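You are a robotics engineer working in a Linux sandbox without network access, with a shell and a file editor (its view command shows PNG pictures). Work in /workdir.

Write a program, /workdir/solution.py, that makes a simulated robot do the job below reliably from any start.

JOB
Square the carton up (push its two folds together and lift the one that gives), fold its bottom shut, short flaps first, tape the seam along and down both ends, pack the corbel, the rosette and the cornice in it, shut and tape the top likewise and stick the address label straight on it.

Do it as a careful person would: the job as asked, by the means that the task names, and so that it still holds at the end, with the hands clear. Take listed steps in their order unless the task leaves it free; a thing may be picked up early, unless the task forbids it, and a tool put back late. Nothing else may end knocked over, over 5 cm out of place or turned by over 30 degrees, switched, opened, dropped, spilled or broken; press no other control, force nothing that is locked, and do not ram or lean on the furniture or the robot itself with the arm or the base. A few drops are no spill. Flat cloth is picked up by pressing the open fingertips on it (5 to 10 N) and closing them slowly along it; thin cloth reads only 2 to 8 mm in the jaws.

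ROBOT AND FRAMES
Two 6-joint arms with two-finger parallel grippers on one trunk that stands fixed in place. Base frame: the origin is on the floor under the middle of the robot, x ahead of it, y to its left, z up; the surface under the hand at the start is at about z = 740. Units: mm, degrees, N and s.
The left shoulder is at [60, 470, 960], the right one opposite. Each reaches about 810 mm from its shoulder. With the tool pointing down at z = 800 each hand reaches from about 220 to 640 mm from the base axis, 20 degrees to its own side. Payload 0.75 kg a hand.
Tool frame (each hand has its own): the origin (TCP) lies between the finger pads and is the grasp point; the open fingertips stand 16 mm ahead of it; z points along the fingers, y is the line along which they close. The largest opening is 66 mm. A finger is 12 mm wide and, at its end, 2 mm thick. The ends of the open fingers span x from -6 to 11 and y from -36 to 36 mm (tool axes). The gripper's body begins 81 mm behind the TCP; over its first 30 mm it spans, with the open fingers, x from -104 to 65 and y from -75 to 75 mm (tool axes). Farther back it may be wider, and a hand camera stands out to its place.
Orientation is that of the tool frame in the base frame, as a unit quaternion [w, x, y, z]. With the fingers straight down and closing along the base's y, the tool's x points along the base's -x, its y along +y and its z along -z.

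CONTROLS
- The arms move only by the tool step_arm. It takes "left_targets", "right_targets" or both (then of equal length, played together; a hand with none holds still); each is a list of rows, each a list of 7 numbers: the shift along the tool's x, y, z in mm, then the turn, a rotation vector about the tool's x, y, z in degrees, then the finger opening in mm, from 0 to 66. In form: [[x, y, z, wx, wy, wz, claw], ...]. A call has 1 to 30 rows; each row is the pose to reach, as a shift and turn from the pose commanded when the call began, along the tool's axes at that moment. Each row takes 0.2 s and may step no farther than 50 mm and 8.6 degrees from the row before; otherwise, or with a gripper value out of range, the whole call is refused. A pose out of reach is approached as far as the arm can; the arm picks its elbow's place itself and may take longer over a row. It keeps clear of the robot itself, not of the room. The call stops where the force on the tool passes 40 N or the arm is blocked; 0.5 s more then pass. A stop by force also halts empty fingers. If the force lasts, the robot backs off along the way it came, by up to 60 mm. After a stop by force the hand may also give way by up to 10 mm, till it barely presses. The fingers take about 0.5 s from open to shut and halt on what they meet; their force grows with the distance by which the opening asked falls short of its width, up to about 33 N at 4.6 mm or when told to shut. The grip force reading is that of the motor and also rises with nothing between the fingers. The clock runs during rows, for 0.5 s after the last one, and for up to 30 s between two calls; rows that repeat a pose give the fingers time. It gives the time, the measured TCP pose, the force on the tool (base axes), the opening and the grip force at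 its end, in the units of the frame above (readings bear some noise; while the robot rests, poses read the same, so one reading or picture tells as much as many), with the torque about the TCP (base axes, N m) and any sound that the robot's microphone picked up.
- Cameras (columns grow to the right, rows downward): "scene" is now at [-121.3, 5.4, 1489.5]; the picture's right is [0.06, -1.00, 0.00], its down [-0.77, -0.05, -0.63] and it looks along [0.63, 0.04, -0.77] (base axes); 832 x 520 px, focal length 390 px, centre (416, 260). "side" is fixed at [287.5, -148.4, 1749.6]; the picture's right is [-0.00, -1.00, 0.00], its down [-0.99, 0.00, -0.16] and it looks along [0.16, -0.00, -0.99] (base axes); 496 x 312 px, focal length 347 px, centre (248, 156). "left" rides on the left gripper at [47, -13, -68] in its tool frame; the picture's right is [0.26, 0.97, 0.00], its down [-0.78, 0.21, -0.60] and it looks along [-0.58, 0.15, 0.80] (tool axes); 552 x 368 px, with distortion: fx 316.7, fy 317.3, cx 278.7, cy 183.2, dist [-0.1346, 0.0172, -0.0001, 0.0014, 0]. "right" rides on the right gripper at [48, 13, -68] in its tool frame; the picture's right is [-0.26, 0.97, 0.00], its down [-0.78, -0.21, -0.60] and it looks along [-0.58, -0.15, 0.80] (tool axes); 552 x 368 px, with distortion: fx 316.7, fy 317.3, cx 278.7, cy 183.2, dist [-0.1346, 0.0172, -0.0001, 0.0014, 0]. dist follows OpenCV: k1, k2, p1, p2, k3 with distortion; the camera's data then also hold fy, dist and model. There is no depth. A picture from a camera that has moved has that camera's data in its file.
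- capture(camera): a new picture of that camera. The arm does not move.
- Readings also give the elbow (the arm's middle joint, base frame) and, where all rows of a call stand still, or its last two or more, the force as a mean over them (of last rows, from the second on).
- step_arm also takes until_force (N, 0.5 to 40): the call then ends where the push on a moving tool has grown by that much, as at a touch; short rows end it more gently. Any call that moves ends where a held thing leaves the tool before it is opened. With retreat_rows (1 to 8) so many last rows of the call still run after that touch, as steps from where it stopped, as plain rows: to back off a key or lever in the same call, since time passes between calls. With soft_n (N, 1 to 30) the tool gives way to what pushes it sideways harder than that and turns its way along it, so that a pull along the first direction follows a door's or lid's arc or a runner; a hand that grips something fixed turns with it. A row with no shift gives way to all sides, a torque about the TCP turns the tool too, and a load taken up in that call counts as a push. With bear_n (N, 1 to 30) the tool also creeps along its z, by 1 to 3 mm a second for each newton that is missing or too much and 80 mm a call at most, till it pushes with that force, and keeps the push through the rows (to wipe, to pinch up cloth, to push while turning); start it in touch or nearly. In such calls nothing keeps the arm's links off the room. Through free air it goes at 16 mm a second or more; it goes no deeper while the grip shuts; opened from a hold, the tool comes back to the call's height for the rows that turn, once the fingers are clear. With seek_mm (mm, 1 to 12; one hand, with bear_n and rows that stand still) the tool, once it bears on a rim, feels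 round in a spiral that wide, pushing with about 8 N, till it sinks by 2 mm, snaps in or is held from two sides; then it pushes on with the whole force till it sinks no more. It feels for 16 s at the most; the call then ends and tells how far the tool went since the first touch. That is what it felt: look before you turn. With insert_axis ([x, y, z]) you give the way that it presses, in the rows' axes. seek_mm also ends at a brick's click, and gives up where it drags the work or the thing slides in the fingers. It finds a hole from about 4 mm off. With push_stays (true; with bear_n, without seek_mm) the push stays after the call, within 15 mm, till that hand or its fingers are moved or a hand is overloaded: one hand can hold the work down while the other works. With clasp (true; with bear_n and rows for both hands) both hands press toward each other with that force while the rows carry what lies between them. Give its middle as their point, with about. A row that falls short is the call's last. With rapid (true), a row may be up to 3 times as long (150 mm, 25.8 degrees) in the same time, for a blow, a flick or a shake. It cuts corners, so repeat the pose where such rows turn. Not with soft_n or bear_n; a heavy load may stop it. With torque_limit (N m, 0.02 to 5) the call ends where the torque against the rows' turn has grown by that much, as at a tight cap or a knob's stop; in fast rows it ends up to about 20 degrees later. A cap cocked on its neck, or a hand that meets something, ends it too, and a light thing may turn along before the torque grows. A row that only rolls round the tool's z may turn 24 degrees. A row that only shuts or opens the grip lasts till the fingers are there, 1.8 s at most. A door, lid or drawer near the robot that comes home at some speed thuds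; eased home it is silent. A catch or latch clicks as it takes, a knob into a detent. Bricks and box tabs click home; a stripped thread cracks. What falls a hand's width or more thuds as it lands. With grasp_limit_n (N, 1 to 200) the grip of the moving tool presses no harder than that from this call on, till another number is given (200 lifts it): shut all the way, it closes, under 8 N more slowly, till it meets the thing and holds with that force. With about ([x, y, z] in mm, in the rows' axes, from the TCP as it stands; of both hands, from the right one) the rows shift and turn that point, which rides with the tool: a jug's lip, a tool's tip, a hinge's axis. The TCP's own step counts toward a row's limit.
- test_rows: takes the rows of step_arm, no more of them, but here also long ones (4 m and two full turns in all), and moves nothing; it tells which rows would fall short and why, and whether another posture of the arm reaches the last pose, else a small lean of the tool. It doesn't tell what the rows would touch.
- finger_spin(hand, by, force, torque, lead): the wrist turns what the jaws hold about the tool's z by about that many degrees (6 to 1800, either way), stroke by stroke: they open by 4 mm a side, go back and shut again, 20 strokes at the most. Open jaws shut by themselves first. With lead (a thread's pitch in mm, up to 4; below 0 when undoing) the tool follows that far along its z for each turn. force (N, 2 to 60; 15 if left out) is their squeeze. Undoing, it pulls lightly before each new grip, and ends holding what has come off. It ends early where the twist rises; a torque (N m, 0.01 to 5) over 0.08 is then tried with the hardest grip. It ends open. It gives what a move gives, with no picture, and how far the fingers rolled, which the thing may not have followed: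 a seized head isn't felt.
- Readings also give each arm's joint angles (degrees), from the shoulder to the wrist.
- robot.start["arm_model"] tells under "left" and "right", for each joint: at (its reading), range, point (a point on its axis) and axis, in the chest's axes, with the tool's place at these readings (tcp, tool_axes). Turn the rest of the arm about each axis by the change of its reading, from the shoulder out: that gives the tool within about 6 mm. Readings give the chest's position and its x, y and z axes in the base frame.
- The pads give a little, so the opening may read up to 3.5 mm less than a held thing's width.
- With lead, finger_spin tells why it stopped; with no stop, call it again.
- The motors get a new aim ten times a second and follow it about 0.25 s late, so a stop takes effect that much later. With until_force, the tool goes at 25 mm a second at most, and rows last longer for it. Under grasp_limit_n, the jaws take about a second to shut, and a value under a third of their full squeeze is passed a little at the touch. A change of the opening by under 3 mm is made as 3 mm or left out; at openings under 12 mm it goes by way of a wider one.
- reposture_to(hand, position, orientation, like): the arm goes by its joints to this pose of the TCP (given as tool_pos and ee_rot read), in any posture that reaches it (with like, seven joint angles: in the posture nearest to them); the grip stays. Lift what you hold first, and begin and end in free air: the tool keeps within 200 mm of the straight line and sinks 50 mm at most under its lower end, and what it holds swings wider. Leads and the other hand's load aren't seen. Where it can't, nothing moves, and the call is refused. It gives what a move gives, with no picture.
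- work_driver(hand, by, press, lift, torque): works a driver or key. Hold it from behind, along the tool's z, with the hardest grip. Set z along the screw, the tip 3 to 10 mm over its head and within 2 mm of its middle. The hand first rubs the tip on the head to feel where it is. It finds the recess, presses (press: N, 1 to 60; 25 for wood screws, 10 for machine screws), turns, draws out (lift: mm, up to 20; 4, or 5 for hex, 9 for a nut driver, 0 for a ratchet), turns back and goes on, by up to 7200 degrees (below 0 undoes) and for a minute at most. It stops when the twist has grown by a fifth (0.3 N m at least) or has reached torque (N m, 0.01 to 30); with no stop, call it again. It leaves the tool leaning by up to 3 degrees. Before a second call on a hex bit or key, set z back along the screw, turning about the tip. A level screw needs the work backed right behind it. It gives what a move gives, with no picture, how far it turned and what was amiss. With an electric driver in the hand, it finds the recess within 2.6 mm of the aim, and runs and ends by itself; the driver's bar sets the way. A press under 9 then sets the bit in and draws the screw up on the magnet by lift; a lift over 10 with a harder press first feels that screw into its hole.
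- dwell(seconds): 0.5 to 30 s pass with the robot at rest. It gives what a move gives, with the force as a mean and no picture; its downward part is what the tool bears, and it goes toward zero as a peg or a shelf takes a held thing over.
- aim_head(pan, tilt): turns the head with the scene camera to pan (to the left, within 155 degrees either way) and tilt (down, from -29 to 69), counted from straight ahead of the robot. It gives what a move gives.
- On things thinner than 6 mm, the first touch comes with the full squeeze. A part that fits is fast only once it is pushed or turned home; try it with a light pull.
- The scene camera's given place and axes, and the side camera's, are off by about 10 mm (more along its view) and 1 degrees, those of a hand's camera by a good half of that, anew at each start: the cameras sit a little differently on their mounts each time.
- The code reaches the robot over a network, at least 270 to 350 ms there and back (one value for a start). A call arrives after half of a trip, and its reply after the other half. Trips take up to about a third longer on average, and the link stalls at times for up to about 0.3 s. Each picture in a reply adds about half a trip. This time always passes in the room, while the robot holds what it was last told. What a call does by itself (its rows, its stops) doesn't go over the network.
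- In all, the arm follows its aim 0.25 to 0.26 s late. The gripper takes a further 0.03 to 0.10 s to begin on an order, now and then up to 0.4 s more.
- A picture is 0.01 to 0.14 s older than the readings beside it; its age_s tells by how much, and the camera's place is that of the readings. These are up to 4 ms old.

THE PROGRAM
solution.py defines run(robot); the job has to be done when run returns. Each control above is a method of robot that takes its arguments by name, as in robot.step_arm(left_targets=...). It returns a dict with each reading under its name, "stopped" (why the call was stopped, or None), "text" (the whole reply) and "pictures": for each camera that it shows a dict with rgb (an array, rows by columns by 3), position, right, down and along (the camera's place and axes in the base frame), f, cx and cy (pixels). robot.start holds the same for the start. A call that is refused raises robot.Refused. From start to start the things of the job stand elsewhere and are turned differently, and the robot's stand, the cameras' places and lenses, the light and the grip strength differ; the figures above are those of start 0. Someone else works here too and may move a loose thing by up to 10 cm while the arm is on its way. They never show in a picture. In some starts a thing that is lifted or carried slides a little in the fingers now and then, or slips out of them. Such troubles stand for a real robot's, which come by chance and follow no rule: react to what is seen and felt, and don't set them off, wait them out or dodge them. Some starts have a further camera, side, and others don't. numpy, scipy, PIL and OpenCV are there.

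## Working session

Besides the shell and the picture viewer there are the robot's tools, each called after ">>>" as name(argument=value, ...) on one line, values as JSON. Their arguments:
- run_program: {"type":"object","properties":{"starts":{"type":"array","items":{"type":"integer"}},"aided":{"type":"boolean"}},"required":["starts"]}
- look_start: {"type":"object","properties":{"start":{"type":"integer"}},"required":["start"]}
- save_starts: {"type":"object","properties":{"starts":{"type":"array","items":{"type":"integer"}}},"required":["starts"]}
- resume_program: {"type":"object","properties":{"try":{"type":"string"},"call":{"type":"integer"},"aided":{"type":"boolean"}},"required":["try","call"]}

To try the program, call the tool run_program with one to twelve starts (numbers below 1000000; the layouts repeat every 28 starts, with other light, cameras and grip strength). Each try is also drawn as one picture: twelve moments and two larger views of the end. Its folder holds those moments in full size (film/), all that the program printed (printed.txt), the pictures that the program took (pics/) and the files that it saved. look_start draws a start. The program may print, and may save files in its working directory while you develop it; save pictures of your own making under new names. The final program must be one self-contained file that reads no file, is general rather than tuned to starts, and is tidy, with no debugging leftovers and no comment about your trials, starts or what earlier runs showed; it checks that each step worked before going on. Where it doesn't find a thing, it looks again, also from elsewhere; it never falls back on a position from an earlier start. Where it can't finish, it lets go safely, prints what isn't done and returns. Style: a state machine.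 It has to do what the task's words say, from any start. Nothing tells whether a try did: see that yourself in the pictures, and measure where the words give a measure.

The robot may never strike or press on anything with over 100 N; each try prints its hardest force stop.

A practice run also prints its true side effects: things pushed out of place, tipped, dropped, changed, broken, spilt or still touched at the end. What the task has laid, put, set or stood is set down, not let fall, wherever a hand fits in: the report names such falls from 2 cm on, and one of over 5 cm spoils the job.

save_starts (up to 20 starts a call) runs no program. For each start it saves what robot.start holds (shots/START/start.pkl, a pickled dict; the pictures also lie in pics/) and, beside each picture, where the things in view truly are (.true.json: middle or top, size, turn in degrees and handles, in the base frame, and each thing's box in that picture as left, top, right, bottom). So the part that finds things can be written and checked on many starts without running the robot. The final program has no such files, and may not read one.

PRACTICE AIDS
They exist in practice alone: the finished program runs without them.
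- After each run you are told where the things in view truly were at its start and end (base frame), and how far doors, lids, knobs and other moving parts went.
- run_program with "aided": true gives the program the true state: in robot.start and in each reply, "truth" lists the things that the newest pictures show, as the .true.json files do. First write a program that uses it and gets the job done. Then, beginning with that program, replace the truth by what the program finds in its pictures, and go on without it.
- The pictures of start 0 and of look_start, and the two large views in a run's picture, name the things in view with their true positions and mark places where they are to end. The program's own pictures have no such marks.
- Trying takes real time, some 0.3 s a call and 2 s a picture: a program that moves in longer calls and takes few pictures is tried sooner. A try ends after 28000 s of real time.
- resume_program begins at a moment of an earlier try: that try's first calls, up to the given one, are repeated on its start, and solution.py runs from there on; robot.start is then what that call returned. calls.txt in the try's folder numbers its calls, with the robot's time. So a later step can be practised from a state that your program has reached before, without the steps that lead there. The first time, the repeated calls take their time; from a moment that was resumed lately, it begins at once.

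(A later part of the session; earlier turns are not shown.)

```bash
cd /workdir; cat src/job3.py
```

```text
    # Packing

    def to_bench(self):
        self.rest("left")
        if self.astray(self.bench()):
            self.hold_at(self.bench())
            self.let_go("right", self.rim().tip(5, -76.5, 110), 50)
            self.see_carton()
        return "pack"

    def pack(self):
        """Takes the next piece and sets it down in the carton, the hand leaning so that it fits between the flaps."""
        rig, right = self.rig, self.right
        if len(self.packed) == len(ITEMS):
            return "fold_top"
        name = list(ITEMS)[len(self.packed)]
        shift, lean, s, z, tilt = PACKING[name]
        grasp = self.choose_grasp(name, self.eyes.places[name], ["right"], (shift,), (lean,), lambda grasp: not grasp.tilt)
        if grasp is None:
            self.fetch(name, self.parking_grasp(name, self.eyes.places[name]))
            self.rest("left")
        if grasp is None or not self.take(name, grasp):
            return "pack"

        def stowing(height, short=0):
            return self.rim().tip(s - short, 46, z + height, 90, 26, 0, -tilt)
        self.ways.transit("right", stowing(190, 14), within=4)
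        self.see_carton()
        rig.go(right=stowing(110, 14), speed=100, within=3)
        rig.go(right=stowing(55, 14), speed=80, within=4)
        rig.move(right=stowing(14, 14), speed=60)
        if right.opening < EMPTY:
            raise Trouble(f"the {name} slipped out")
        rig.move(right=stowing(10), speed=40)
        rig.touch("right", stowing(4), -1.5 * EZ, 9)
        self.unload(right)
        self.packed.append(name)
        self.let_go("right", [stowing(40, 6), stowing(180, 14)], WIDTH[name] + 11)
        return "pack"

    # Shutting the top

    def hold_far_end(self):
        """Folds the far short flap in with the inner right finger, which then holds it while it pinches the wall.

        The pinch is shallow, lest the finger wedge itself between the flap's edge and the wall.
        """
        rig, left, right = self.rig, self.left, self.right

        def folding(angle, radius, off):
            inward, z = swing(angle, radius, off)
            return self.rim().tip(111 - inward, -76.5, z)
        self.let_go("right", [self.rim().tip(5, -76.5, 95), folding(0, 95, 25)], 50)
        rig.go(right=folding(0, 52, 22), speed=80, within=3)
        for angles in ((0, 15, 30), (45, 60), (75, 90, 97)):
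            c, s = cs(min(angles[-1], 90))
            left.push, right.push = self.rim().vector(4 * c, 0, 0), 4 * self.rim().vector(-c, 0, -s)
            rig.move(left.want, [folding(angle, 52 - angle / 12, 4) for angle in angles], speed=60)
        right.push = np.zeros(3)
        rig.move(right=self.rim().tip(64, -76.5, -4), speed=60)
        rig.settle("right", within=1)
        rig.fingers("right", 0)
        right.push = self.rim().vector(0, 2, -3)
        rig.move(right=right.want)

    def fold_top(self):
        self.hold_at(self.bench())
        retreat = self.crease(0, 1)
        self.hold_far_end()
        self.let_go("left", retreat)
        self.see_carton((95, 98, 0, 0), (5, 3))
        return self.fold_long_flaps(-35)

    # Labelling

    def label_pinch(self, place, slope, back=0.0, up=0.0):
        """The tool's pose with the label's near end between the fingertips, which slope down along it."""
        askew, roll = self.label_grasp
        return place @ placed(0, 0, 0, 90) @ tip((-43 - back, 0, up), turn(EY, slope) @ aim(askew, 90, roll))

    def label_place(self):
        return self.rim().T @ placed(0, -32, 3, -90)

    def take_label(self):
        """Pinches the end of the label that stands out of the feeder and peels it off."""
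        rig, right, eyes = self.rig, self.right, self.eyes
        solids = self.ways.obstacles(None, "label")

        def worth(choice):
            slope, *self.label_grasp = choice
            poses = [self.label_pinch(eyes.places["label"], slope, *way) for way in ((0, 0), (25, 8), (50, 15), (65, 115))]
            easy = sum(at_ease(right, T) for T in poses + [self.label_pinch(self.label_place(), 26)])
            return 30 * easy + min(self.ways.room("right", poses, 40, solids).min(), 22) - 0.3 * slope - 0.2 * abs(choice[1])
        slope, *self.label_grasp = max(itertools.product((20, 28, 36), (0, -8, -16, 12), (-90, 90)), key=worth)
        if not self.sight("right", "label", lambda place: self.label_pinch(place, slope, 50, 55)):
            return "take_label"
        rig.go(right=self.label_pinch(eyes.places["label"], slope, 32, 20), speed=80)
        eyes.look("right", "label")
        place = self.feeder = eyes.places["label"]
        rig.go(right=self.label_pinch(place, slope, 20, 9), speed=60, grips={"right": 36})
        rig.go(right=self.label_pinch(place, slope, 0, 3), speed=50)
        rig.fingers("right", 0)
        self.carried = "label"
        rig.move(right=[self.label_pinch(place, slope, back, up) for back, up in ((8, 18), (50, 80), (65, 115))], speed=50)
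        right.cargo = vec(0, 0, 16) + 100 * (right.want[:3, 2] - 0.2 * EZ) @ right.want[:3, :3] + [38 * EX, -38 * EX]
        return "stick_label"

    def stick_label(self):
        """Lays the label down from its far end, and draws the fingers out from its near end."""
        rig, right = self.rig, self.right

        def laying(angle, up=0.0):
            c, s = cs(angle)
            return self.label_pinch(self.label_place(), 26, 100 * c - 100, 100 * s + up)
        self.see_carton()
        self.ways.transit("right", laying(38, 25), within=2)
        self.unload(right)
        self.eyes.glance("scene")
        if self.eyes.label_shows() and self.eyes.spot("label", 0.7, False):
            raise Trouble("the label is still on its feeder")
        rig.move(right=[laying(angle) for angle in (38, 30, 22, 14, 7, 4)], speed=40)
        rig.fingers("right", 14)
        for s, z in ((10, 0), (20, 0), (30, 60)):
            rig.move(right=shifted(right.want, self.rim().vector(-s, 0, z)), speed=50)
        self.rest()
        return self.look_for_label()

    def look_for_label(self):
        """Names the state that goes on from where the label is: in the hand, on the carton or on its feeder."""
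        eyes = self.eyes
        if self.carried:
            return "stick_label"
        self.see_carton(doubt=(6, 3))
        for state, place, doubt in (("dab_label", self.label_place(), lying(8, 5, 1.5)), ("take_label", self.feeder, lying(5, 3)),
                                    ("dab_label", self.label_place(), lying(22, 12, 1.5))):
            eyes.expect("label", place, doubt)
            if eyes.spot("label", 0.6) and eyes.label_shows():
                return state
        raise Trouble("cannot find the label")

    def dab_label(self):
        """Presses the label on, row by row, and looks whether it lies straight."""
        rig, right, eyes = self.rig, self.right, self.eyes
        label = Frame(eyes.places["label"] @ placed(0, 0, 0, 90))
        self.ways.transit("right", label.tip(45, 0, 30, 0, 10), grip=44, within=3)
        for s in (45, 22, 0, -22, -45):
            rig.go(right=label.tip(s, 0, 14, 0, 10), within=3)
            rig.press("right", label.tip(s, 0, 1, 0, 10), 8)
            right.push = np.zeros(3)
            rig.move(right=label.tip(s, 0, 16, 0, 10), speed=80)
        self.rest()
        eyes.loosen("label", lying(3, 2))
        if "label" not in eyes.look("scene", "carton", "label") or not eyes.label_shows():
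            raise Trouble("the label has not stayed on the carton")
        if abs(wrap(heading_of(eyes.places["label"]) - self.rim().heading, 90)) > 5:
            self.doubts.append("the label is not straight")
        return "done"

    # Recovering

    def withdraw(self, arm):
        """Takes a hand back or up, whichever leaves it more room."""
        solids, ends = self.ways.obstacles(arm.hand), []
        for T in (lifted(arm, arm.want @ pose(-70 * EZ), 20), lifted(arm, arm.want @ pose(-25 * EZ), 70), lifted(arm, arm.want, 50)):
            path = dense([arm.want, T], 12)
            if arm.follow(path, arm.q_want)[0] > 0:
                ends.append((np.minimum(self.ways.room(arm.hand, path, arm.opening, solids), 25).mean(), T))
        if ends:
            self.rig.move(**{arm.hand: max(ends, key=lambda end: end[0])[1]}, speed=70, may_stop=True)

    def back_off(self):
        """Lets go of the carton, puts a piece or the tape gun away and takes both hands clear."""
        rig = self.rig
        holder = self.carried and rig.arms[self.grasp.hand if self.carried in ITEMS else "right"]
        if holder and self.carried != "label" and holder.opening < EMPTY:
            if self.failed == "pack" and (np.abs(self.rim().local(tip_of(holder.at))[:2]) < (100, 70)).all():
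                self.packed.append(self.carried)
                self.doubts.append(f"the {self.carried} slipped from the fingers over the carton")
            self.unload(holder)
            holder = None
        for arm in rig.arms.values():
            arm.push, arm.point = np.zeros(3), np.zeros(3)
            arm.rest_here(arm.told)
            if arm is not holder:
                arm.load = 0.0
                rig.fingers(arm.hand, max(arm.grip, 50), grasp_limit_n=200)
        for arm in rig.arms.values():
            if gap(arm.at, REST[arm.hand])[0] > 40:
                self.withdraw(arm)
        self.rest(*[hand for hand, arm in rig.arms.items() if arm is not holder])
        if self.carried == "gun":
            self.put_gun_back()
        elif self.carried in ITEMS:
            self.park(self.carried, self.grasp)
        if not self.carried:
            self.rest()

    def size_up(self):
        """Looks what has become of the carton, and names the state that goes on from there."""
        eyes, opening = self.eyes, self.failed in ("lay_out", "square_up", "reopen", "wedge", "stand_up")
        last = eyes.places.get("carton", self.bench())
        eyes.glance("scene")
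        if opening and eyes.search("carton", TABLE):
            return "lay_out"
        folds, angles = (((40, 0, 0, 0),), (82, 68, 56, 46, 37, 28, 19)) if opening else (FOLDS[self.folded], ())
        standing = placed(*last[:2, 3], MIDDLE[self.turned], heading_of(self.stand() if opening else last))
        k = eyes.recognise("carton", [(standing, self.box(upper)) for upper in folds]
                           + [(placed(last[0, 3], last[1, 3] - 60, TABLE, 0) @ opened(angle),
                               carton((40 if angle > 75 else 0, 0, 0, 0), UPRIGHT, 90 - angle)) for angle in angles])
        if k is None:
            raise Trouble("cannot make out the carton")
        if k >= len(folds):
            self.ajar = angles[k - len(folds)]
            return "stand_up" if self.ajar > 75 else "reopen"
        self.folded = np.count_nonzero(folds[k][2:])
        if self.folded == 2:
            return "refold"
        if self.folded == 1:
            return "fold_long"
        if self.upright:
            return "fold_top" if len(self.packed) == len(ITEMS) else "to_bench"
        return "crease_first"

    def recover(self):
        """Backs off, finds what has been lost and sees where to take the work up again."""
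        self.back_off()
        if self.failed == "survey":
            return "survey"
        lost = [name for name in ("gun", *ITEMS) if name not in self.eyes.places and name not in self.packed]
        if lost:
            self.find(*lost)
        if self.failed == "turn_over":
            return self.which_way_up()
        if self.failed in ("take_label", "stick_label", "dab_label"):
            return self.look_for_label()
        return "clear_table" if self.failed == "clear_table" else self.size_up()

    def give_up(self):
        print(f"Not done: the work stopped at the step '{self.failed.replace('_', ' ')}'; that and the later steps are left.")
        self.back_off()
        return "done"
```

```bash
cd /workdir; cat src/eyes.py src/shapes.py src/ways.py src/space.py src/main.py
```

```text
# How each thing's colour differs from the table's: mean and spread of brightness, red over green, green over blue.
TINTS = {"carton": [((0.35, 0.22, 0.38), (0.5, 0.12, 0.17))], "corbel": [((0.85, -0.05, 0.0), (0.3, 0.13, 0.16))],
         "rosette": [((0.6, 0.24, 0.04), (0.35, 0.09, 0.13))], "cornice": [((0.3, 0.2, 0.72), (0.55, 0.13, 0.2))],
         "gun": [((-0.35, 1.0, 0.23), (0.6, 0.25, 0.2)), ((-0.05, 0.46, 0.95), (0.6, 0.15, 0.25))],
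         "label": [((0.85, 0.03, 0.08), (0.35, 0.15, 0.16))]}
# Each thing's shape, the headings at which its plan is tried, and the turns that the plan does not tell apart.
SOUGHT = {"carton": (FLAT, range(-45, 50, 5), (0,)), "gun": (GUN, range(0, 360, 10), (0,)),
          "cornice": (CORNICE, range(0, 180, 12), (0, 180)), "rosette": (ROSETTE, range(0, 90, 15), (0,)),
          "corbel": (CORBEL, range(0, 180, 12), (0, 180)), "label": (LABEL, range(-135, -40, 10), (0,))}


def lever(d):
    """Turns a twist about one point into the same motion about a point that lies d from it."""
    A = np.eye(6)
    A[:3, 3:] = np.radians(np.cross(np.eye(3), d)).T
    return A


def along(R):
    return np.kron(np.eye(2), R)


def lying(shift, angle, height=0.7):
    """The covariance of a thing that lies level."""
    return np.diag(vec(shift, shift, height, 0.3, 0.3, angle) ** 2)


class Chart:
    """A level of the work area as a view shows it from above, in colours that count from the table's."""

    STEP = 4.0

    def __init__(self, view, z, blockers):
        self.xs, self.ys = np.arange(-40.0, 800.0, self.STEP), np.arange(-720.0, 300.0, self.STEP)
        self.points = np.stack([*np.meshgrid(self.xs, self.ys, indexing="ij"), np.full((len(self.xs), len(self.ys)), z)], -1)
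        camera, eye = view.camera, view.camera.T[:3, 3]
        rays = self.points.reshape(-1, 3) - eye
        clear = (nearest(blockers, eye, rays) > 1) & (rays @ camera.T[:3, 2] > 0.5 * np.linalg.norm(rays, axis=1))
        self.seen = (camera.sample(self.points, view.free) > 0.5) & clear.reshape(self.points.shape[:2])
        tints = camera.sample(self.points, view.log) @ np.float32([[1 / 3, 1, 0], [1 / 3, -1, 1], [1 / 3, 0, -1]])
        x, y = self.points[..., 0], self.points[..., 1]
        table = tints[self.seen & (x > 300) & (x < 660) & (y > -250)]
        table = table if len(table) > 50 else tints.reshape(-1, 3)
        usual = np.median(table[table[:, 2] <= np.percentile(table[:, 2], 40)], axis=0)
        for _ in range(4):
            usual = np.average(table, 0, np.exp(-0.5 * (((table - usual) / (0.4, 0.08, 0.1)) ** 2).sum(1)) + 1e-12)
        self.tints = tints - usual

    def likeness(self, name):
        return np.max([np.exp(-0.3 * (((self.tints - m) / s) ** 2).sum(-1)) for m, s in TINTS[name]], axis=0)

    def near_edge(self):
        """Where the table begins: a step in brightness all along it, or else under the robot's deck."""
        seen = self.seen[6:] & self.seen[:-6] & (self.ys > -600)
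        step = self.tints[6:, :, 0] - self.tints[:-6, :, 0]
        rise = [np.percentile(s[k], 35) if k.sum() > 40 and x < 420 else 0.0 for x, s, k in zip(self.xs[3:], step, seen)]
        return self.xs[3 + np.argmax(np.convolve(rise, np.ones(5), "same"))] if max(rise) > 0.35 else 190.0

    def places(self, name, plans, count, farthest=800.0):
        """Where, and under which of its headings, a plan covers the thing's colour best, with none of it around."""
        like, headings, scores = np.float32((self.likeness(name) - 0.3) * self.seen), list(plans), []
        for patches in plans.values():
            half = int(np.abs(np.vstack(patches)[:, :2]).max() / self.STEP) + 7
            plan = np.zeros((2 * half + 1,) * 2, np.uint8)
            for corners in patches:
                cv2.fillConvexPoly(plan, cv2.convexHull(np.int32(np.rint(corners[:, 1::-1] / self.STEP)) + half), 1)
            ring = cv2.dilate(plan, np.ones((11, 11), np.uint8)) - cv2.dilate(plan, np.ones((3, 3), np.uint8))
            inside, around_it = [cv2.filter2D(image, -1, np.float32(k / k.sum()), borderType=cv2.BORDER_CONSTANT)
                                 for image, k in ((like, plan), (np.maximum(like, 0), ring))]
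            scores.append(inside - 0.8 * around_it)
        best, turned = np.max(scores, axis=0), np.argmax(scores, axis=0)
        best[self.xs > farthest] = -1
        for _ in range(count):
            i, j = np.unravel_index(np.argmax(best), best.shape)
            if best[i, j] > 0.03:
                yield self.xs[i], self.ys[j], headings[turned[i, j]], float(best[i, j])
            best[max(i - 10, 0):i + 11, max(j - 10, 0):j + 11] = -1


class Eyes:
    """One Kalman filter for where the things are and for how far the cameras and hands are off."""

    ERRORS = ("scene", "left", "right", "left joints", "right joints", "glance")
    SLOTS = ERRORS + ("carton", "corbel", "rosette", "cornice", "gun", "label")
    # The ways in which an arm's joints are commonly off together, in degrees.
    OFFSETS = np.array([[-0.65, -0.26, 0.24, 2.2, -0.48, 0], [0.13, -0.13, 0.26, -0.21, -0.95, 0], [0, 0.14, -0.34, 0, -0.11, 0],
                        [0, 0, 0, 0, 0, 1.8]])

    def __init__(self, rig):
        self.rig, self.places, self.shapes, self.mounts, self.view = rig, {}, {}, {}, None
        self.slot = {name: slice(6 * i, 6 * i + 6) for i, name in enumerate(self.SLOTS)}
        self.errors = {name: np.zeros(6) for name in self.ERRORS}
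        self.P = np.eye(6 * len(self.SLOTS))
        self.reset("scene", np.diag(vec(9, 9, 14, 1.0, 1.0, 1.0) ** 2))
        for hand in SIDE:
            self.reset(hand, np.diag(vec(2.4, 2.2, 1.2, 0.6, 0.6, 0.6) ** 2))
            self.reset(hand + " joints", 1.3 * self.OFFSETS.T @ self.OFFSETS + 0.01 * np.eye(6))

    def reset(self, name, covariance):
        k = self.slot[name]
        self.P[k], self.P[:, k] = 0, 0
        self.P[k, k] = covariance

    def expect(self, name, T, covariance, shape=None):
        self.places[name], self.shapes[name] = T, shape or self.shapes[name]
        self.reset(name, covariance)

    def loosen(self, name, covariance):
        self.P[self.slot[name], self.slot[name]] += covariance

    def forget(self, name):
        self.places.pop(name, None)

    def relax(self, hand):
        """Drops the part of a hand's correction that holds only near its last look."""
        self.rig.arms[hand].correct(self.errors[hand + " joints"], self.errors[hand])

    def calibrate(self, hand, camera):
        """Finds where a hand's camera sits from how it sees the open fingers."""
        arm = self.rig.arms[hand]
        camera.T = inv(arm.reading) @ camera.T
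        eye = pose(camera.T[:3, 3])
        fingers = Shape([s.moved(inv(eye)) for s in finger_solids(arm.opening)], DARK, 0.0)
        view, spread = View(camera), np.diag(vec(5, 4, 6, 0.4, 0.4, 0.4) ** 2)
        fit = max((Fit(view, fingers, shifted(eye, depth * camera.T[:3, 2]), spread) for depth in range(-27, 28, 9)),
                  key=lambda fit: fit.quality + fit.score)
        self.mounts[hand] = shifted(eye @ inv(fit.T) @ camera.T, vec(1.7, -0.8 * SIDE[hand], -4.4))
        return fit.quality > 0.7

    def glance(self, source):
        """Takes a picture and masks the robot in it."""
        camera, arms = self.rig.look(source), self.rig.arms
        hiding = [s for hand, arm in arms.items() if hand != source for s in arm_solids(arm)]
        self.source, self.errors["glance"] = source, np.zeros(6)
        self.reset("glance", np.diag((vec(1.4, 1.4, 1.3, 0.35, 0.35, 0.35) * (1.0 if source in arms else 0.4)) ** 2))
        if source in arms:
            self.relax(source)
            camera.T = arms[source].at @ self.mounts[source]
            hiding += [s.moved(arms[source].at) for s in finger_solids(arms[source].opening, 1.5, 85.0)]
        self.mounted = camera.T
        self.place_camera(camera)
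        self.view = View(camera, hiding)

    def place_camera(self, camera):
        error = self.errors[self.source] + self.errors["glance"]
        if self.source in SIDE:
            arm = self.rig.arms[self.source]
            arm.correct(self.errors[self.source + " joints"], error)
            camera.T = arm.at @ self.mounts[self.source]
        else:
            camera.T = self.mounted @ nudged(np.eye(4), error)

    def sensitivity(self, name):
        """How the twist by which a thing appears off depends on each error."""
        H, p = np.zeros((6, len(self.P))), self.places[name][:3, 3]
        if self.source in SIDE:
            arm = self.rig.arms[self.source]
            A, per_degree = lever(p - arm.at[:3, 3]), np.repeat((math.radians(1000), 1.0), 3)[:, None]
            H[:, self.slot[self.source + " joints"]] = -A @ (per_degree * jacobian(arm.hand, arm.q))
        else:
            A = lever(p - self.view.camera.T[:3, 3]) @ along(self.view.camera.T[:3, :3])
        H[:, self.slot[name]], H[:, self.slot[self.source]], H[:, self.slot["glance"]] = np.eye(6), -A, -A
        return H

    def blockers(self, but=None):
        others = {name: T for name, T in self.places.items() if name != but}
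        fixed = [ROBOT_DECK] + [FEEDER.moved(T) for name, T in others.items() if name == "label" and T[2, 3] < TABLE + 87]
        return fixed + [s for name, T in others.items() for s in self.shapes[name].at(T)]

    def fit(self, name, draws=3000):
        H = self.sensitivity(name)
        spread = H @ self.P @ H.T + np.diag(vec(1, 1, 1, 0.3, 0.3, 0.5) ** 2)
        return Fit(self.view, self.shapes[name], self.places[name], spread, self.blockers(name), draws)

    def take(self, name, fit):
        H, noise = self.sensitivity(name), np.diag(vec(0.8, 0.8, 0.8, 0.4, 0.4, 0.5) ** 2)
        gain = self.P @ H.T @ np.linalg.inv(np.eye(6) + fit.known @ (H @ self.P @ H.T + noise))
        change = gain @ (fit.known + np.linalg.inv(fit.spread)) @ fit.twist
        self.P -= gain @ fit.known @ H @ self.P
        self.P = (self.P + self.P.T) / 2
        for key in self.errors:
            self.errors[key] = self.errors[key] + change[self.slot[key]]
        for key in self.places:
            self.places[key] = nudged(self.places[key], change[self.slot[key]])
        self.place_camera(self.view.camera)

    def spot(self, name, quality=0.48, widely=True):
        """Whether the last picture shows a thing about where it is expected; its place is then refined."""
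        fit, sure = self.fit(name), self.P.copy()
        if widely and fit.quality < 0.7 and fit.count > 5:
            self.loosen(name, lying(9, 4, 1.5))
            wide = self.fit(name, 5000)
            if wide.quality > max(fit.quality + 0.05, quality) and wide.count > fit.count:
                fit = wide
            else:
                self.P = sure
        found = fit.quality > quality and fit.count > 14
        if found:
            self.take(name, fit)
        return found

    def label_shows(self):
        """Whether the last picture shows the label's colour where it is taken to be."""
        place = self.places["label"]
        chart = Chart(self.view, place[2, 3], [])
        inside = chart.seen & (np.abs(apply(inv(place), chart.points)[..., :2]) < (30, 48)).all(-1)
        return inside.any() and chart.likeness("label")[inside].mean() > 0.45

    def look(self, source, *names):
        self.glance(source)
        return [name for name in names if name in self.places and self.spot(name)]

    def align(self, hand, name):
        """Corrects a hand's place by a thing whose own place is known, if its camera shows enough of it."""
        self.glance(hand)
        return self.spot(name, 0.5, False)

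    def search(self, name, foot, farthest=800.0):
        """Looks for a thing all over the last picture, with its origin at the height foot."""
        shape, headings, turns = SOUGHT[name]
        self.forget(name)
        top = foot + 0.75 * max(s.corners[:, 2].max() for s in shape.solids)
        blockers, fits = self.blockers(), []
        plans = {heading: [s.corners for s in shape.at(placed(0, 0, 0, heading))] for heading in headings}
        for x, y, heading, score in Chart(self.view, top, blockers).places(name, plans, 5, farthest):
            for extra in turns:
                fit = Fit(self.view, shape, placed(x, y, foot, heading + extra), lying(7, 7, 8), blockers, 1000)
                fits.append((fit.score + score, fit))
            if max(f.quality for _, f in fits) > 0.7:
                break
        if fits:
            fit = max(fits, key=lambda f: f[0])[1]
            eye, p = self.view.camera.T[:3, 3], fit.T[:3, 3]
            p = eye + (p - eye) * (foot - eye[2]) / (p[2] - eye[2])
            self.expect(name, placed(*p, heading_of(fit.T)), lying(8, 5), shape)
            if self.spot(name, 0.7 if name == "label" else 0.62):
                return True
        self.forget(name)
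        return False

    def recognise(self, name, options):
        """Looks all over the last picture for a thing in each of these poses and shapes; returns the one that fits best."""
        eye, blockers, fits = self.view.camera.T[:3, 3], self.blockers(name), []
        for k, (T, shape) in enumerate(options):
            middle, guesses = T[:3, 3], [T]
            turned = {angle: nudged(T, vec(0, 0, 0, 0, 0, angle)) for angle in range(-80, 91, 10)}
            chart, top = Chart(self.view, middle[2], blockers), max(s.corners[:, 2].max() for s in shape.at(T))
            for lowest in {TABLE - 9, top - 12 if any(s.corners[:, 2].min() > top - 12 for s in shape.at(T)) else TABLE - 9}:
                plans = {angle: [eye - middle + (s.corners - eye) * (middle - eye)[2] / (s.corners - eye)[:, 2:]
                                 for s in shape.at(P) if s.corners[:, 2].min() > lowest] for angle, P in turned.items()}
                guesses += [pose(vec(x, y, middle[2]), turned[angle][:3, :3]) for x, y, angle, _ in chart.places(name, plans, 1)]
            for guess in guesses:
                fit = Fit(self.view, shape, guess, lying(13, 6), blockers)
                fits.append((Fit(self.view, shape, fit.T, lying(5, 3, 3), blockers, 1000), k))
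        fit, k = max(fits, key=lambda f: f[0].score)
        if fit.quality < 0.5 or fit.count < 50:
            return None
        T = options[k][0]
        angle = rotvec(fit.T[:3, :3] @ T[:3, :3].T)[2]
        self.expect(name, nudged(T, vec(*(fit.T - T)[:2, 3], 0, 0, 0, angle)), lying(6, 3), options[k][1])
        self.spot(name)
        return k


WARM, PALE, PINK, DARK = (1.0, 0.0, -0.8), (0.5, 0.3, 0.2), (1.2, -0.6, -0.3), (-0.33, -0.34, -0.33)


def finger_solids(opening, grow=0.0, length=70.0):
    def ring(side, d):
        x0, x1 = -1.75 - 0.354 * d - grow, 7.78 + 0.203 * d + grow
        inner, outer = opening / 2 - 1.09 + 0.096 * d - grow, opening / 2 + 0.4 + 0.43 * d + grow
        return [(x, side * y, 16.0 - d) for x, y in ((x0, inner), (x1, inner), (x1, outer), (x0, outer))]
    return [Solid(ring(side, -grow), ring(side, length)) for side in (-1, 1)]


def extruded(profile, y):
    return Solid(*[[(x, side, z) for x, z in profile] for side in y])


CORBEL = Shape([block((-42.5, -34), (-24, 24), (0, 50)),
                extruded([(-34, 0), (-5, 0), (-5, 37), (-17, 46.5), (-26, 46), (-34, 42)], (-21, 21)),
                extruded([(-5, 0), (10, 0), (10, 28), (-5, 37)], (-21, 21)),
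                extruded([(10, 0), (42.5, 0), (42.5, 19), (30, 24), (10, 28)], (-21, 21))], PALE, doubt=0.6)
CORNICE = Shape([block((-55, 55), (-22, 22), (0, 18.5)), block((-54.5, 54.5), (5, 22), (18.5, 34))]
                + [block((x - 6.5, x + 6.5), (-14.5, 5), (18.5, 29)) for x in range(-42, 43, 21)], WARM)
ROSETTE = Shape([block((-26, 26), (-26, 26), (0, 21))], PINK)
FLAT = Shape([block((-48, 48), (-30, 181.5), (0, 3)), block((-124, 124), (-27, 177), (0, 3)),
              block((-120, 120), (-177, -33), (0, 3)), block((-44, 44), (30, 181.5), (6, 9)),
              block((-120, 120), (33, 178), (6, 9)), block((-48, 48), (-180.5, 30), (7.5, 10.5)),
              block((-124, 124), (-177, 28), (7.5, 10.5))], WARM, 0.3)
LABEL = Shape([block((-38, 38), (-57, 57), (-0.3, 0))], PALE, 0.0)
FEEDER = block((-62, 62), (-36, 88), (-75, -2))
HANDLE = [(24, -16), (38, -16), (42, -12), (42, 12), (38, 16), (24, 16), (20, 12), (20, -12)]
GUN = Shape([drum(-104.5, 58, 54, (-24, 24), 24), Solid(*[[(x, y, z) for y, z in HANDLE] for x in (-296, -164)]),
             drum(0, 0, 12, (-24, 24), 10)], (1.0, -0.4, -0.6), 0.4, 0.3)
ITEMS = {"corbel": CORBEL, "rosette": ROSETTE, "cornice": CORNICE}
ROBOT_DECK = block((-130, 190), (-700, 700), (790, DECK - 1))
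UPRIGHT, SHUT = (0, 0, 0, 0), (90, 90, 90, 90)


def carton(upper, lower, skew=0.0, roll=0.0):
    """The opened carton about its middle, rolled about its length. For each end, the angles of its flaps at -s, +s, +n and -n."""
    solids = []
    for k, (heading, out, wide, high) in enumerate(((180, 105, 75, 44), (0, 105, 75, 44), (90, 75, 105, 48), (-90, 75, 105, 48))):
        wall = pose(out * vec(*cs(heading), 0), turn(EZ, heading))
        solids.append(block((-1.5, 1.5), (-wide - 1.5, wide + 1.5), (-high, high)).moved(wall))
        for end, angle in ((1, upper[k]), (-1, lower[k])):
            flap = block((-1.5, 1.5), (3 - wide, wide - 3), (0, 76 * end))
            solids.append(flap.moved(wall @ pose(end * high * EZ, turn(EY, -end * angle))))
    shear = np.eye(4)
    shear[:2, 1] = cs(skew)[::-1]
    return Shape([s.moved(pose(np.zeros(3), turn(EX, roll)) @ shear) for s in solids], WARM, 0.5, 0.3)


def arm_solids(arm, grow=7.0):
    joints = forward(arm.hand, arm.q)[1]
    boxes = (((-22, 22), (-75, 75), (-135, -81)), ((-105, 0), (-25, 25), (-149, -98)),
             ((0, 65), (-28, 28), (-100, -59)), ((-35, 35), (-38, 38), (-233, -135)))
    hand = [block(*[(a - grow, b + grow) for a, b in box]) for box in boxes] + finger_solids(arm.opening, 0.6 * grow, 95.0)
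    return [rod(joints[0] - 130 * EZ, joints[0], 63 + grow), rod(joints[0], joints[2], 68 + grow),
            rod(joints[2], joints[3], 48 + grow)] + [s.moved(arm.at) for s in hand]


REST = {"left": tip((330, 400, 1030), aim(-10, 10)), "right": tip((330, -490, 1030), aim(0, 10))}


def by_joints(arm, start, end):
    """The path on which the joints turn evenly from one posture to another."""
    n = math.ceil(np.abs((end - start) * vec(2, 2, 1.5, 1, 1, 1)).max() / 5.01 + 1e-6)
    return [arm.pose_at(start + (end - start) * s) for s in np.linspace(0, 1, n + 1)[1:]]


def around(hand, A, B):
    """The two level paths round the shoulder on which the tool turns about the vertical, and little else."""
    S, M = shoulder(hand), B[:3, :3] @ A[:3, :3].T
    yaw = math.degrees(math.atan2(M[1, 0] - M[0, 1], M[0, 0] + M[1, 1]))
    rest = rotvec(turn(EZ, -yaw) @ M)
    ends = [vec(np.hypot(*(T[:2, 3] - S[:2])), bearing(hand, T[:3, 3]), T[2, 3]) for T in (A, B)]
    for yaw in (yaw, yaw - math.copysign(360, yaw)):
        path, steps = [], max(gap(A, B)[0] / 28, abs(yaw) / 5.8, np.linalg.norm(rest) / 5.8, 1)
        for u in np.linspace(0, 1, math.ceil(steps) + 1)[1:]:
            r, a, z = ends[0] * (1 - u) + ends[1] * u
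            path.append(pose(vec(*(S[:2] + r * vec(*cs(a))), z), turn(EZ, yaw * u) @ from_rotvec(rest * u) @ A[:3, :3]))
        yield path


def stretch(arm, T):
    """How far the wrist is from the shoulder."""
    T = nudged(T, -arm.bias)
    return np.linalg.norm(T[:3, 3] - HAND * T[:3, 2] - shoulder(arm.hand))


def elbow_room(hand, q):
    """How much farther the elbow may go outward before it comes near a side wall."""
    return 590 - abs(forward(hand, q)[1][2][1])


def at_ease(arm, T, spare=6.0):
    """Whether the arm reaches T with its wrist bent down and with so many degrees to spare."""
    if stretch(arm, T) > 602 - 2 * spare:
        return False
    q = arm.joints(T)
    return margin(q) > spare and q[4] > 10 + 1.3 * spare and elbow_room(arm.hand, q) > 20


def easiest(arm, point):
    """The fingertips at a point, leaning away from the shoulder no more than the arm's length asks."""
    for lean in range(12, 50):
        T = tip(point, aim(bearing(arm.hand, point), lean))
        if stretch(arm, T) < 575 + 0.3 * lean:
            return T
    raise Trouble(f"the {arm.hand} hand cannot reach {np.round(point)}")


def lifted(arm, T, height):
    """A pose raised, and drawn toward the shoulder where the arm would else be too short."""
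    T = raised(T, height)
    wrist = T[:3, 3] - HAND * T[:3, 2] - shoulder(arm.hand)
    over = math.hypot(*wrist[:2]) - math.sqrt(max(580 ** 2 - wrist[2] ** 2, 1))
    return shifted(T, -max(over, 0) * unit(wrist * (1, 1, 0))) if height > 0 else T


class Ways:
    """Takes a hand through free air, round the room, the things that the eyes know of and the other arm."""

    def __init__(self, rig, eyes):
        self.rig, self.eyes, self.edge, self.back = rig, eyes, 190.0, 655.0

    def obstacles(self, hand, but=None):
        room = [block((self.edge, 1100), (-800, 1100), (500, TABLE)), block((-200, -90), (-70, 70), (800, 1600)),
                block((self.back, 1100), (-320, 1100), (TABLE, TABLE + 340)), block((-200, 1100), (-900, -700), (0, 2000)),
                block((self.edge + 90, 1100), (270, 1100), (TABLE, TABLE + 70))]
        return room + self.eyes.blockers(but) + (arm_solids(self.rig.other(hand), 0.0) if hand else [])

    def room(self, hand, poses, opening, solids, fingers=True):
        """The distance of the hand and what it holds from the solids at each pose."""
        points = np.vstack([BODY, fingers_at(opening), self.rig.arms[hand].cargo]) if fingers else BODY
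        return clearance(np.array([apply(T, points) for T in poses]), solids)

    def routes(self, arm, T, end):
        """Paths from where the arm is to the posture end at T, the low ones first."""
        hand, heights = arm.hand, [tip_of(P)[2] for P in (arm.want, T)]
        level = max(heights) - np.array(heights)
        uneven = sorted(itertools.product((0, 60, 130), repeat=2), key=sum)
        for lifts in [level, level + 45, uneven[0], level + 90, level + 150, level + 220] + uneven[1:]:
            A, B = (lifted(arm, P, lift) for P, lift in zip((arm.want, T), lifts))
            up, down = dense([arm.want, A], 28), dense([T, B], 28)
            (m0, rise), (m1, fall) = arm.follow(up, arm.q_want), arm.follow(down, end)
            if min(m0, m1) > 0:
                for path in around(hand, A, B):
                    least, angles = arm.follow(path, rise[-1])
                    if least > 2 and np.abs(angles[-1] - fall[-1]).max() < 1:
                        yield up + path + down[-2::-1] + [T]
                yield up + by_joints(arm, rise[-1], fall[-1]) + down[-2::-1] + [T]

    def plan(self, arm, T, opening):
        """The lowest way to T that is free; None if there is none."""
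        hand, solids, best, way = arm.hand, self.obstacles(arm.hand), -29.0, None
        for path in self.routes(arm, T, arm.joints(T)):
            path = [arm.want] + path
            elbow = [elbow_room(hand, q) + 15 for q in arm.follow(path[1:], arm.q_want)[1]]
            room = np.minimum(self.room(hand, path, opening, solids), np.resize(elbow, len(path)))
            run = np.cumsum([0] + [np.dot(gap(A, B), (1, 2)) for A, B in zip(path, path[1:])])
            spare = (room - np.minimum(32, np.minimum(room[0] + 0.15 * run, room[-1] + 0.15 * (run[-1] - run)))).min()
            if spare > best + 3:
                best, way = spare, path[1:]
            if best > -8:
                break
        return way

    def transit(self, hand, T, grip=None, speed=170.0, within=1.5):
        """Goes to T; if there is no free way straight there, by way of the hand's resting place."""
        arm = self.rig.arms[hand]
        self.eyes.relax(hand)
        if margin(arm.joints(T)) < 0:
            raise Trouble(f"the {hand} hand cannot reach {np.round(tip_of(T))}")
        grip = arm.grip if grip is None else grip
        way = self.plan(arm, T, max(arm.opening, grip))
        if way is None and min(gap(REST[hand], P)[0] for P in (T, arm.want)) > 30:
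            self.transit(hand, REST[hand], within=8)
            way = self.plan(arm, T, max(arm.opening, grip))
        if way is None:
            raise Trouble(f"there is no free way for the {hand} hand")
        self.rig.go(**{hand: way}, speed=speed, within=within, grips={hand: max(grip, arm.grip)})
        arm.grip = grip


TABLE, DECK = 740.0, 833.0


def cs(degrees):
    return math.cos(math.radians(degrees)), math.sin(math.radians(degrees))


def tip(point, R):
    """The tool pose that has the middle between the fingertips at a point."""
    return pose(np.asarray(point, float) - 16.0 * R[:, 2], R)


def tip_of(T):
    return T[:3, 3] + 16.0 * T[:3, 2]


def raised(T, height):
    return shifted(T, height * EZ)


def heading_of(T):
    return math.degrees(math.atan2(T[1, 0], T[0, 0]))


def placed(x, y, z, heading):
    return pose(vec(x, y, z), turn(EZ, heading))


def bearing(hand, point):
    d = point - shoulder(hand)
    return math.degrees(math.atan2(d[1], d[0]))


def lattice(x, y, z, step=19.0):
    """Points on the faces of a box."""
    axes = [np.linspace(a, b, max(2, math.ceil(abs(b - a) / step) + 1)) for a, b in (x, y, z)]
    P = np.stack(np.meshgrid(*axes, indexing="ij"), -1).reshape(-1, 3)
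    return P[((P == P.min(0)) | (P == P.max(0))).any(1)]


BODY = np.vstack([lattice((-22, 22), (-75, 75), (-135, -81)), lattice((-104, -66), (-24, 24), (-137, -98)),
                  lattice((28, 65), (-28, 28), (-100, -81)), lattice((40, 54), (-21, 21), (-75, -61)),
                  lattice((-32, 32), (-32, 32), (-225, -135), 32.0)])


def fingers_at(opening):
    """Points on the outer corners of both fingers, in the tool frame."""
    return np.array([(a * (6 + 0.3 * d), b * (opening / 2 + 2 + 0.27 * d), 16.0 - d)
                     for d in (0, 8, 16, 30, 45, 60, 80) for a in (-1, 0, 1) for b in (-1, 1)])


OPEN_FINGERS = fingers_at(66)


def clearance(points, solids):
    """For each set of points, its least distance from the solids."""
    return np.min([(points @ s.normals.T - s.offsets).max(-1).min(-1) for s in solids] + [np.full(len(points), 1e3)], axis=0)


def swing(angle, radius, off):
    """How far inward of its hinge and how high a point is that stands off the outer face of a folding flap."""
    c, s = cs(angle)
    return radius * s - off * c, radius * c + off * s


class Frame:
    """Coordinates on a thing: s along its heading, n to the left of that, z up from a level on it."""

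    def __init__(self, foot, level=0.0):
        self.heading = heading_of(foot)
        self.T = placed(*(foot[:3, 3] + level * EZ), self.heading)

    def point(self, s, n, z):
        return apply(self.T, vec(s, n, z))

    def local(self, point):
        return apply(inv(self.T), point)

    def vector(self, s, n, z):
        return self.T[:3, :3] @ vec(s, n, z)

    def tip(self, s, n, z, heading=0.0, lean=0.0, roll=0.0, tilt=0.0):
        """Fingertips at a point; a tilt tips the fingers to the left of their heading."""
        h = self.heading + heading
        return tip(self.point(s, n, z), turn(vec(*cs(h), 0), tilt) @ aim(h, lean, roll))


def run(robot):
    job = Job(robot)
    while job.state != "done":
        job.step()
    for doubt in job.doubts:
        print(f"In doubt: {doubt}.")
```

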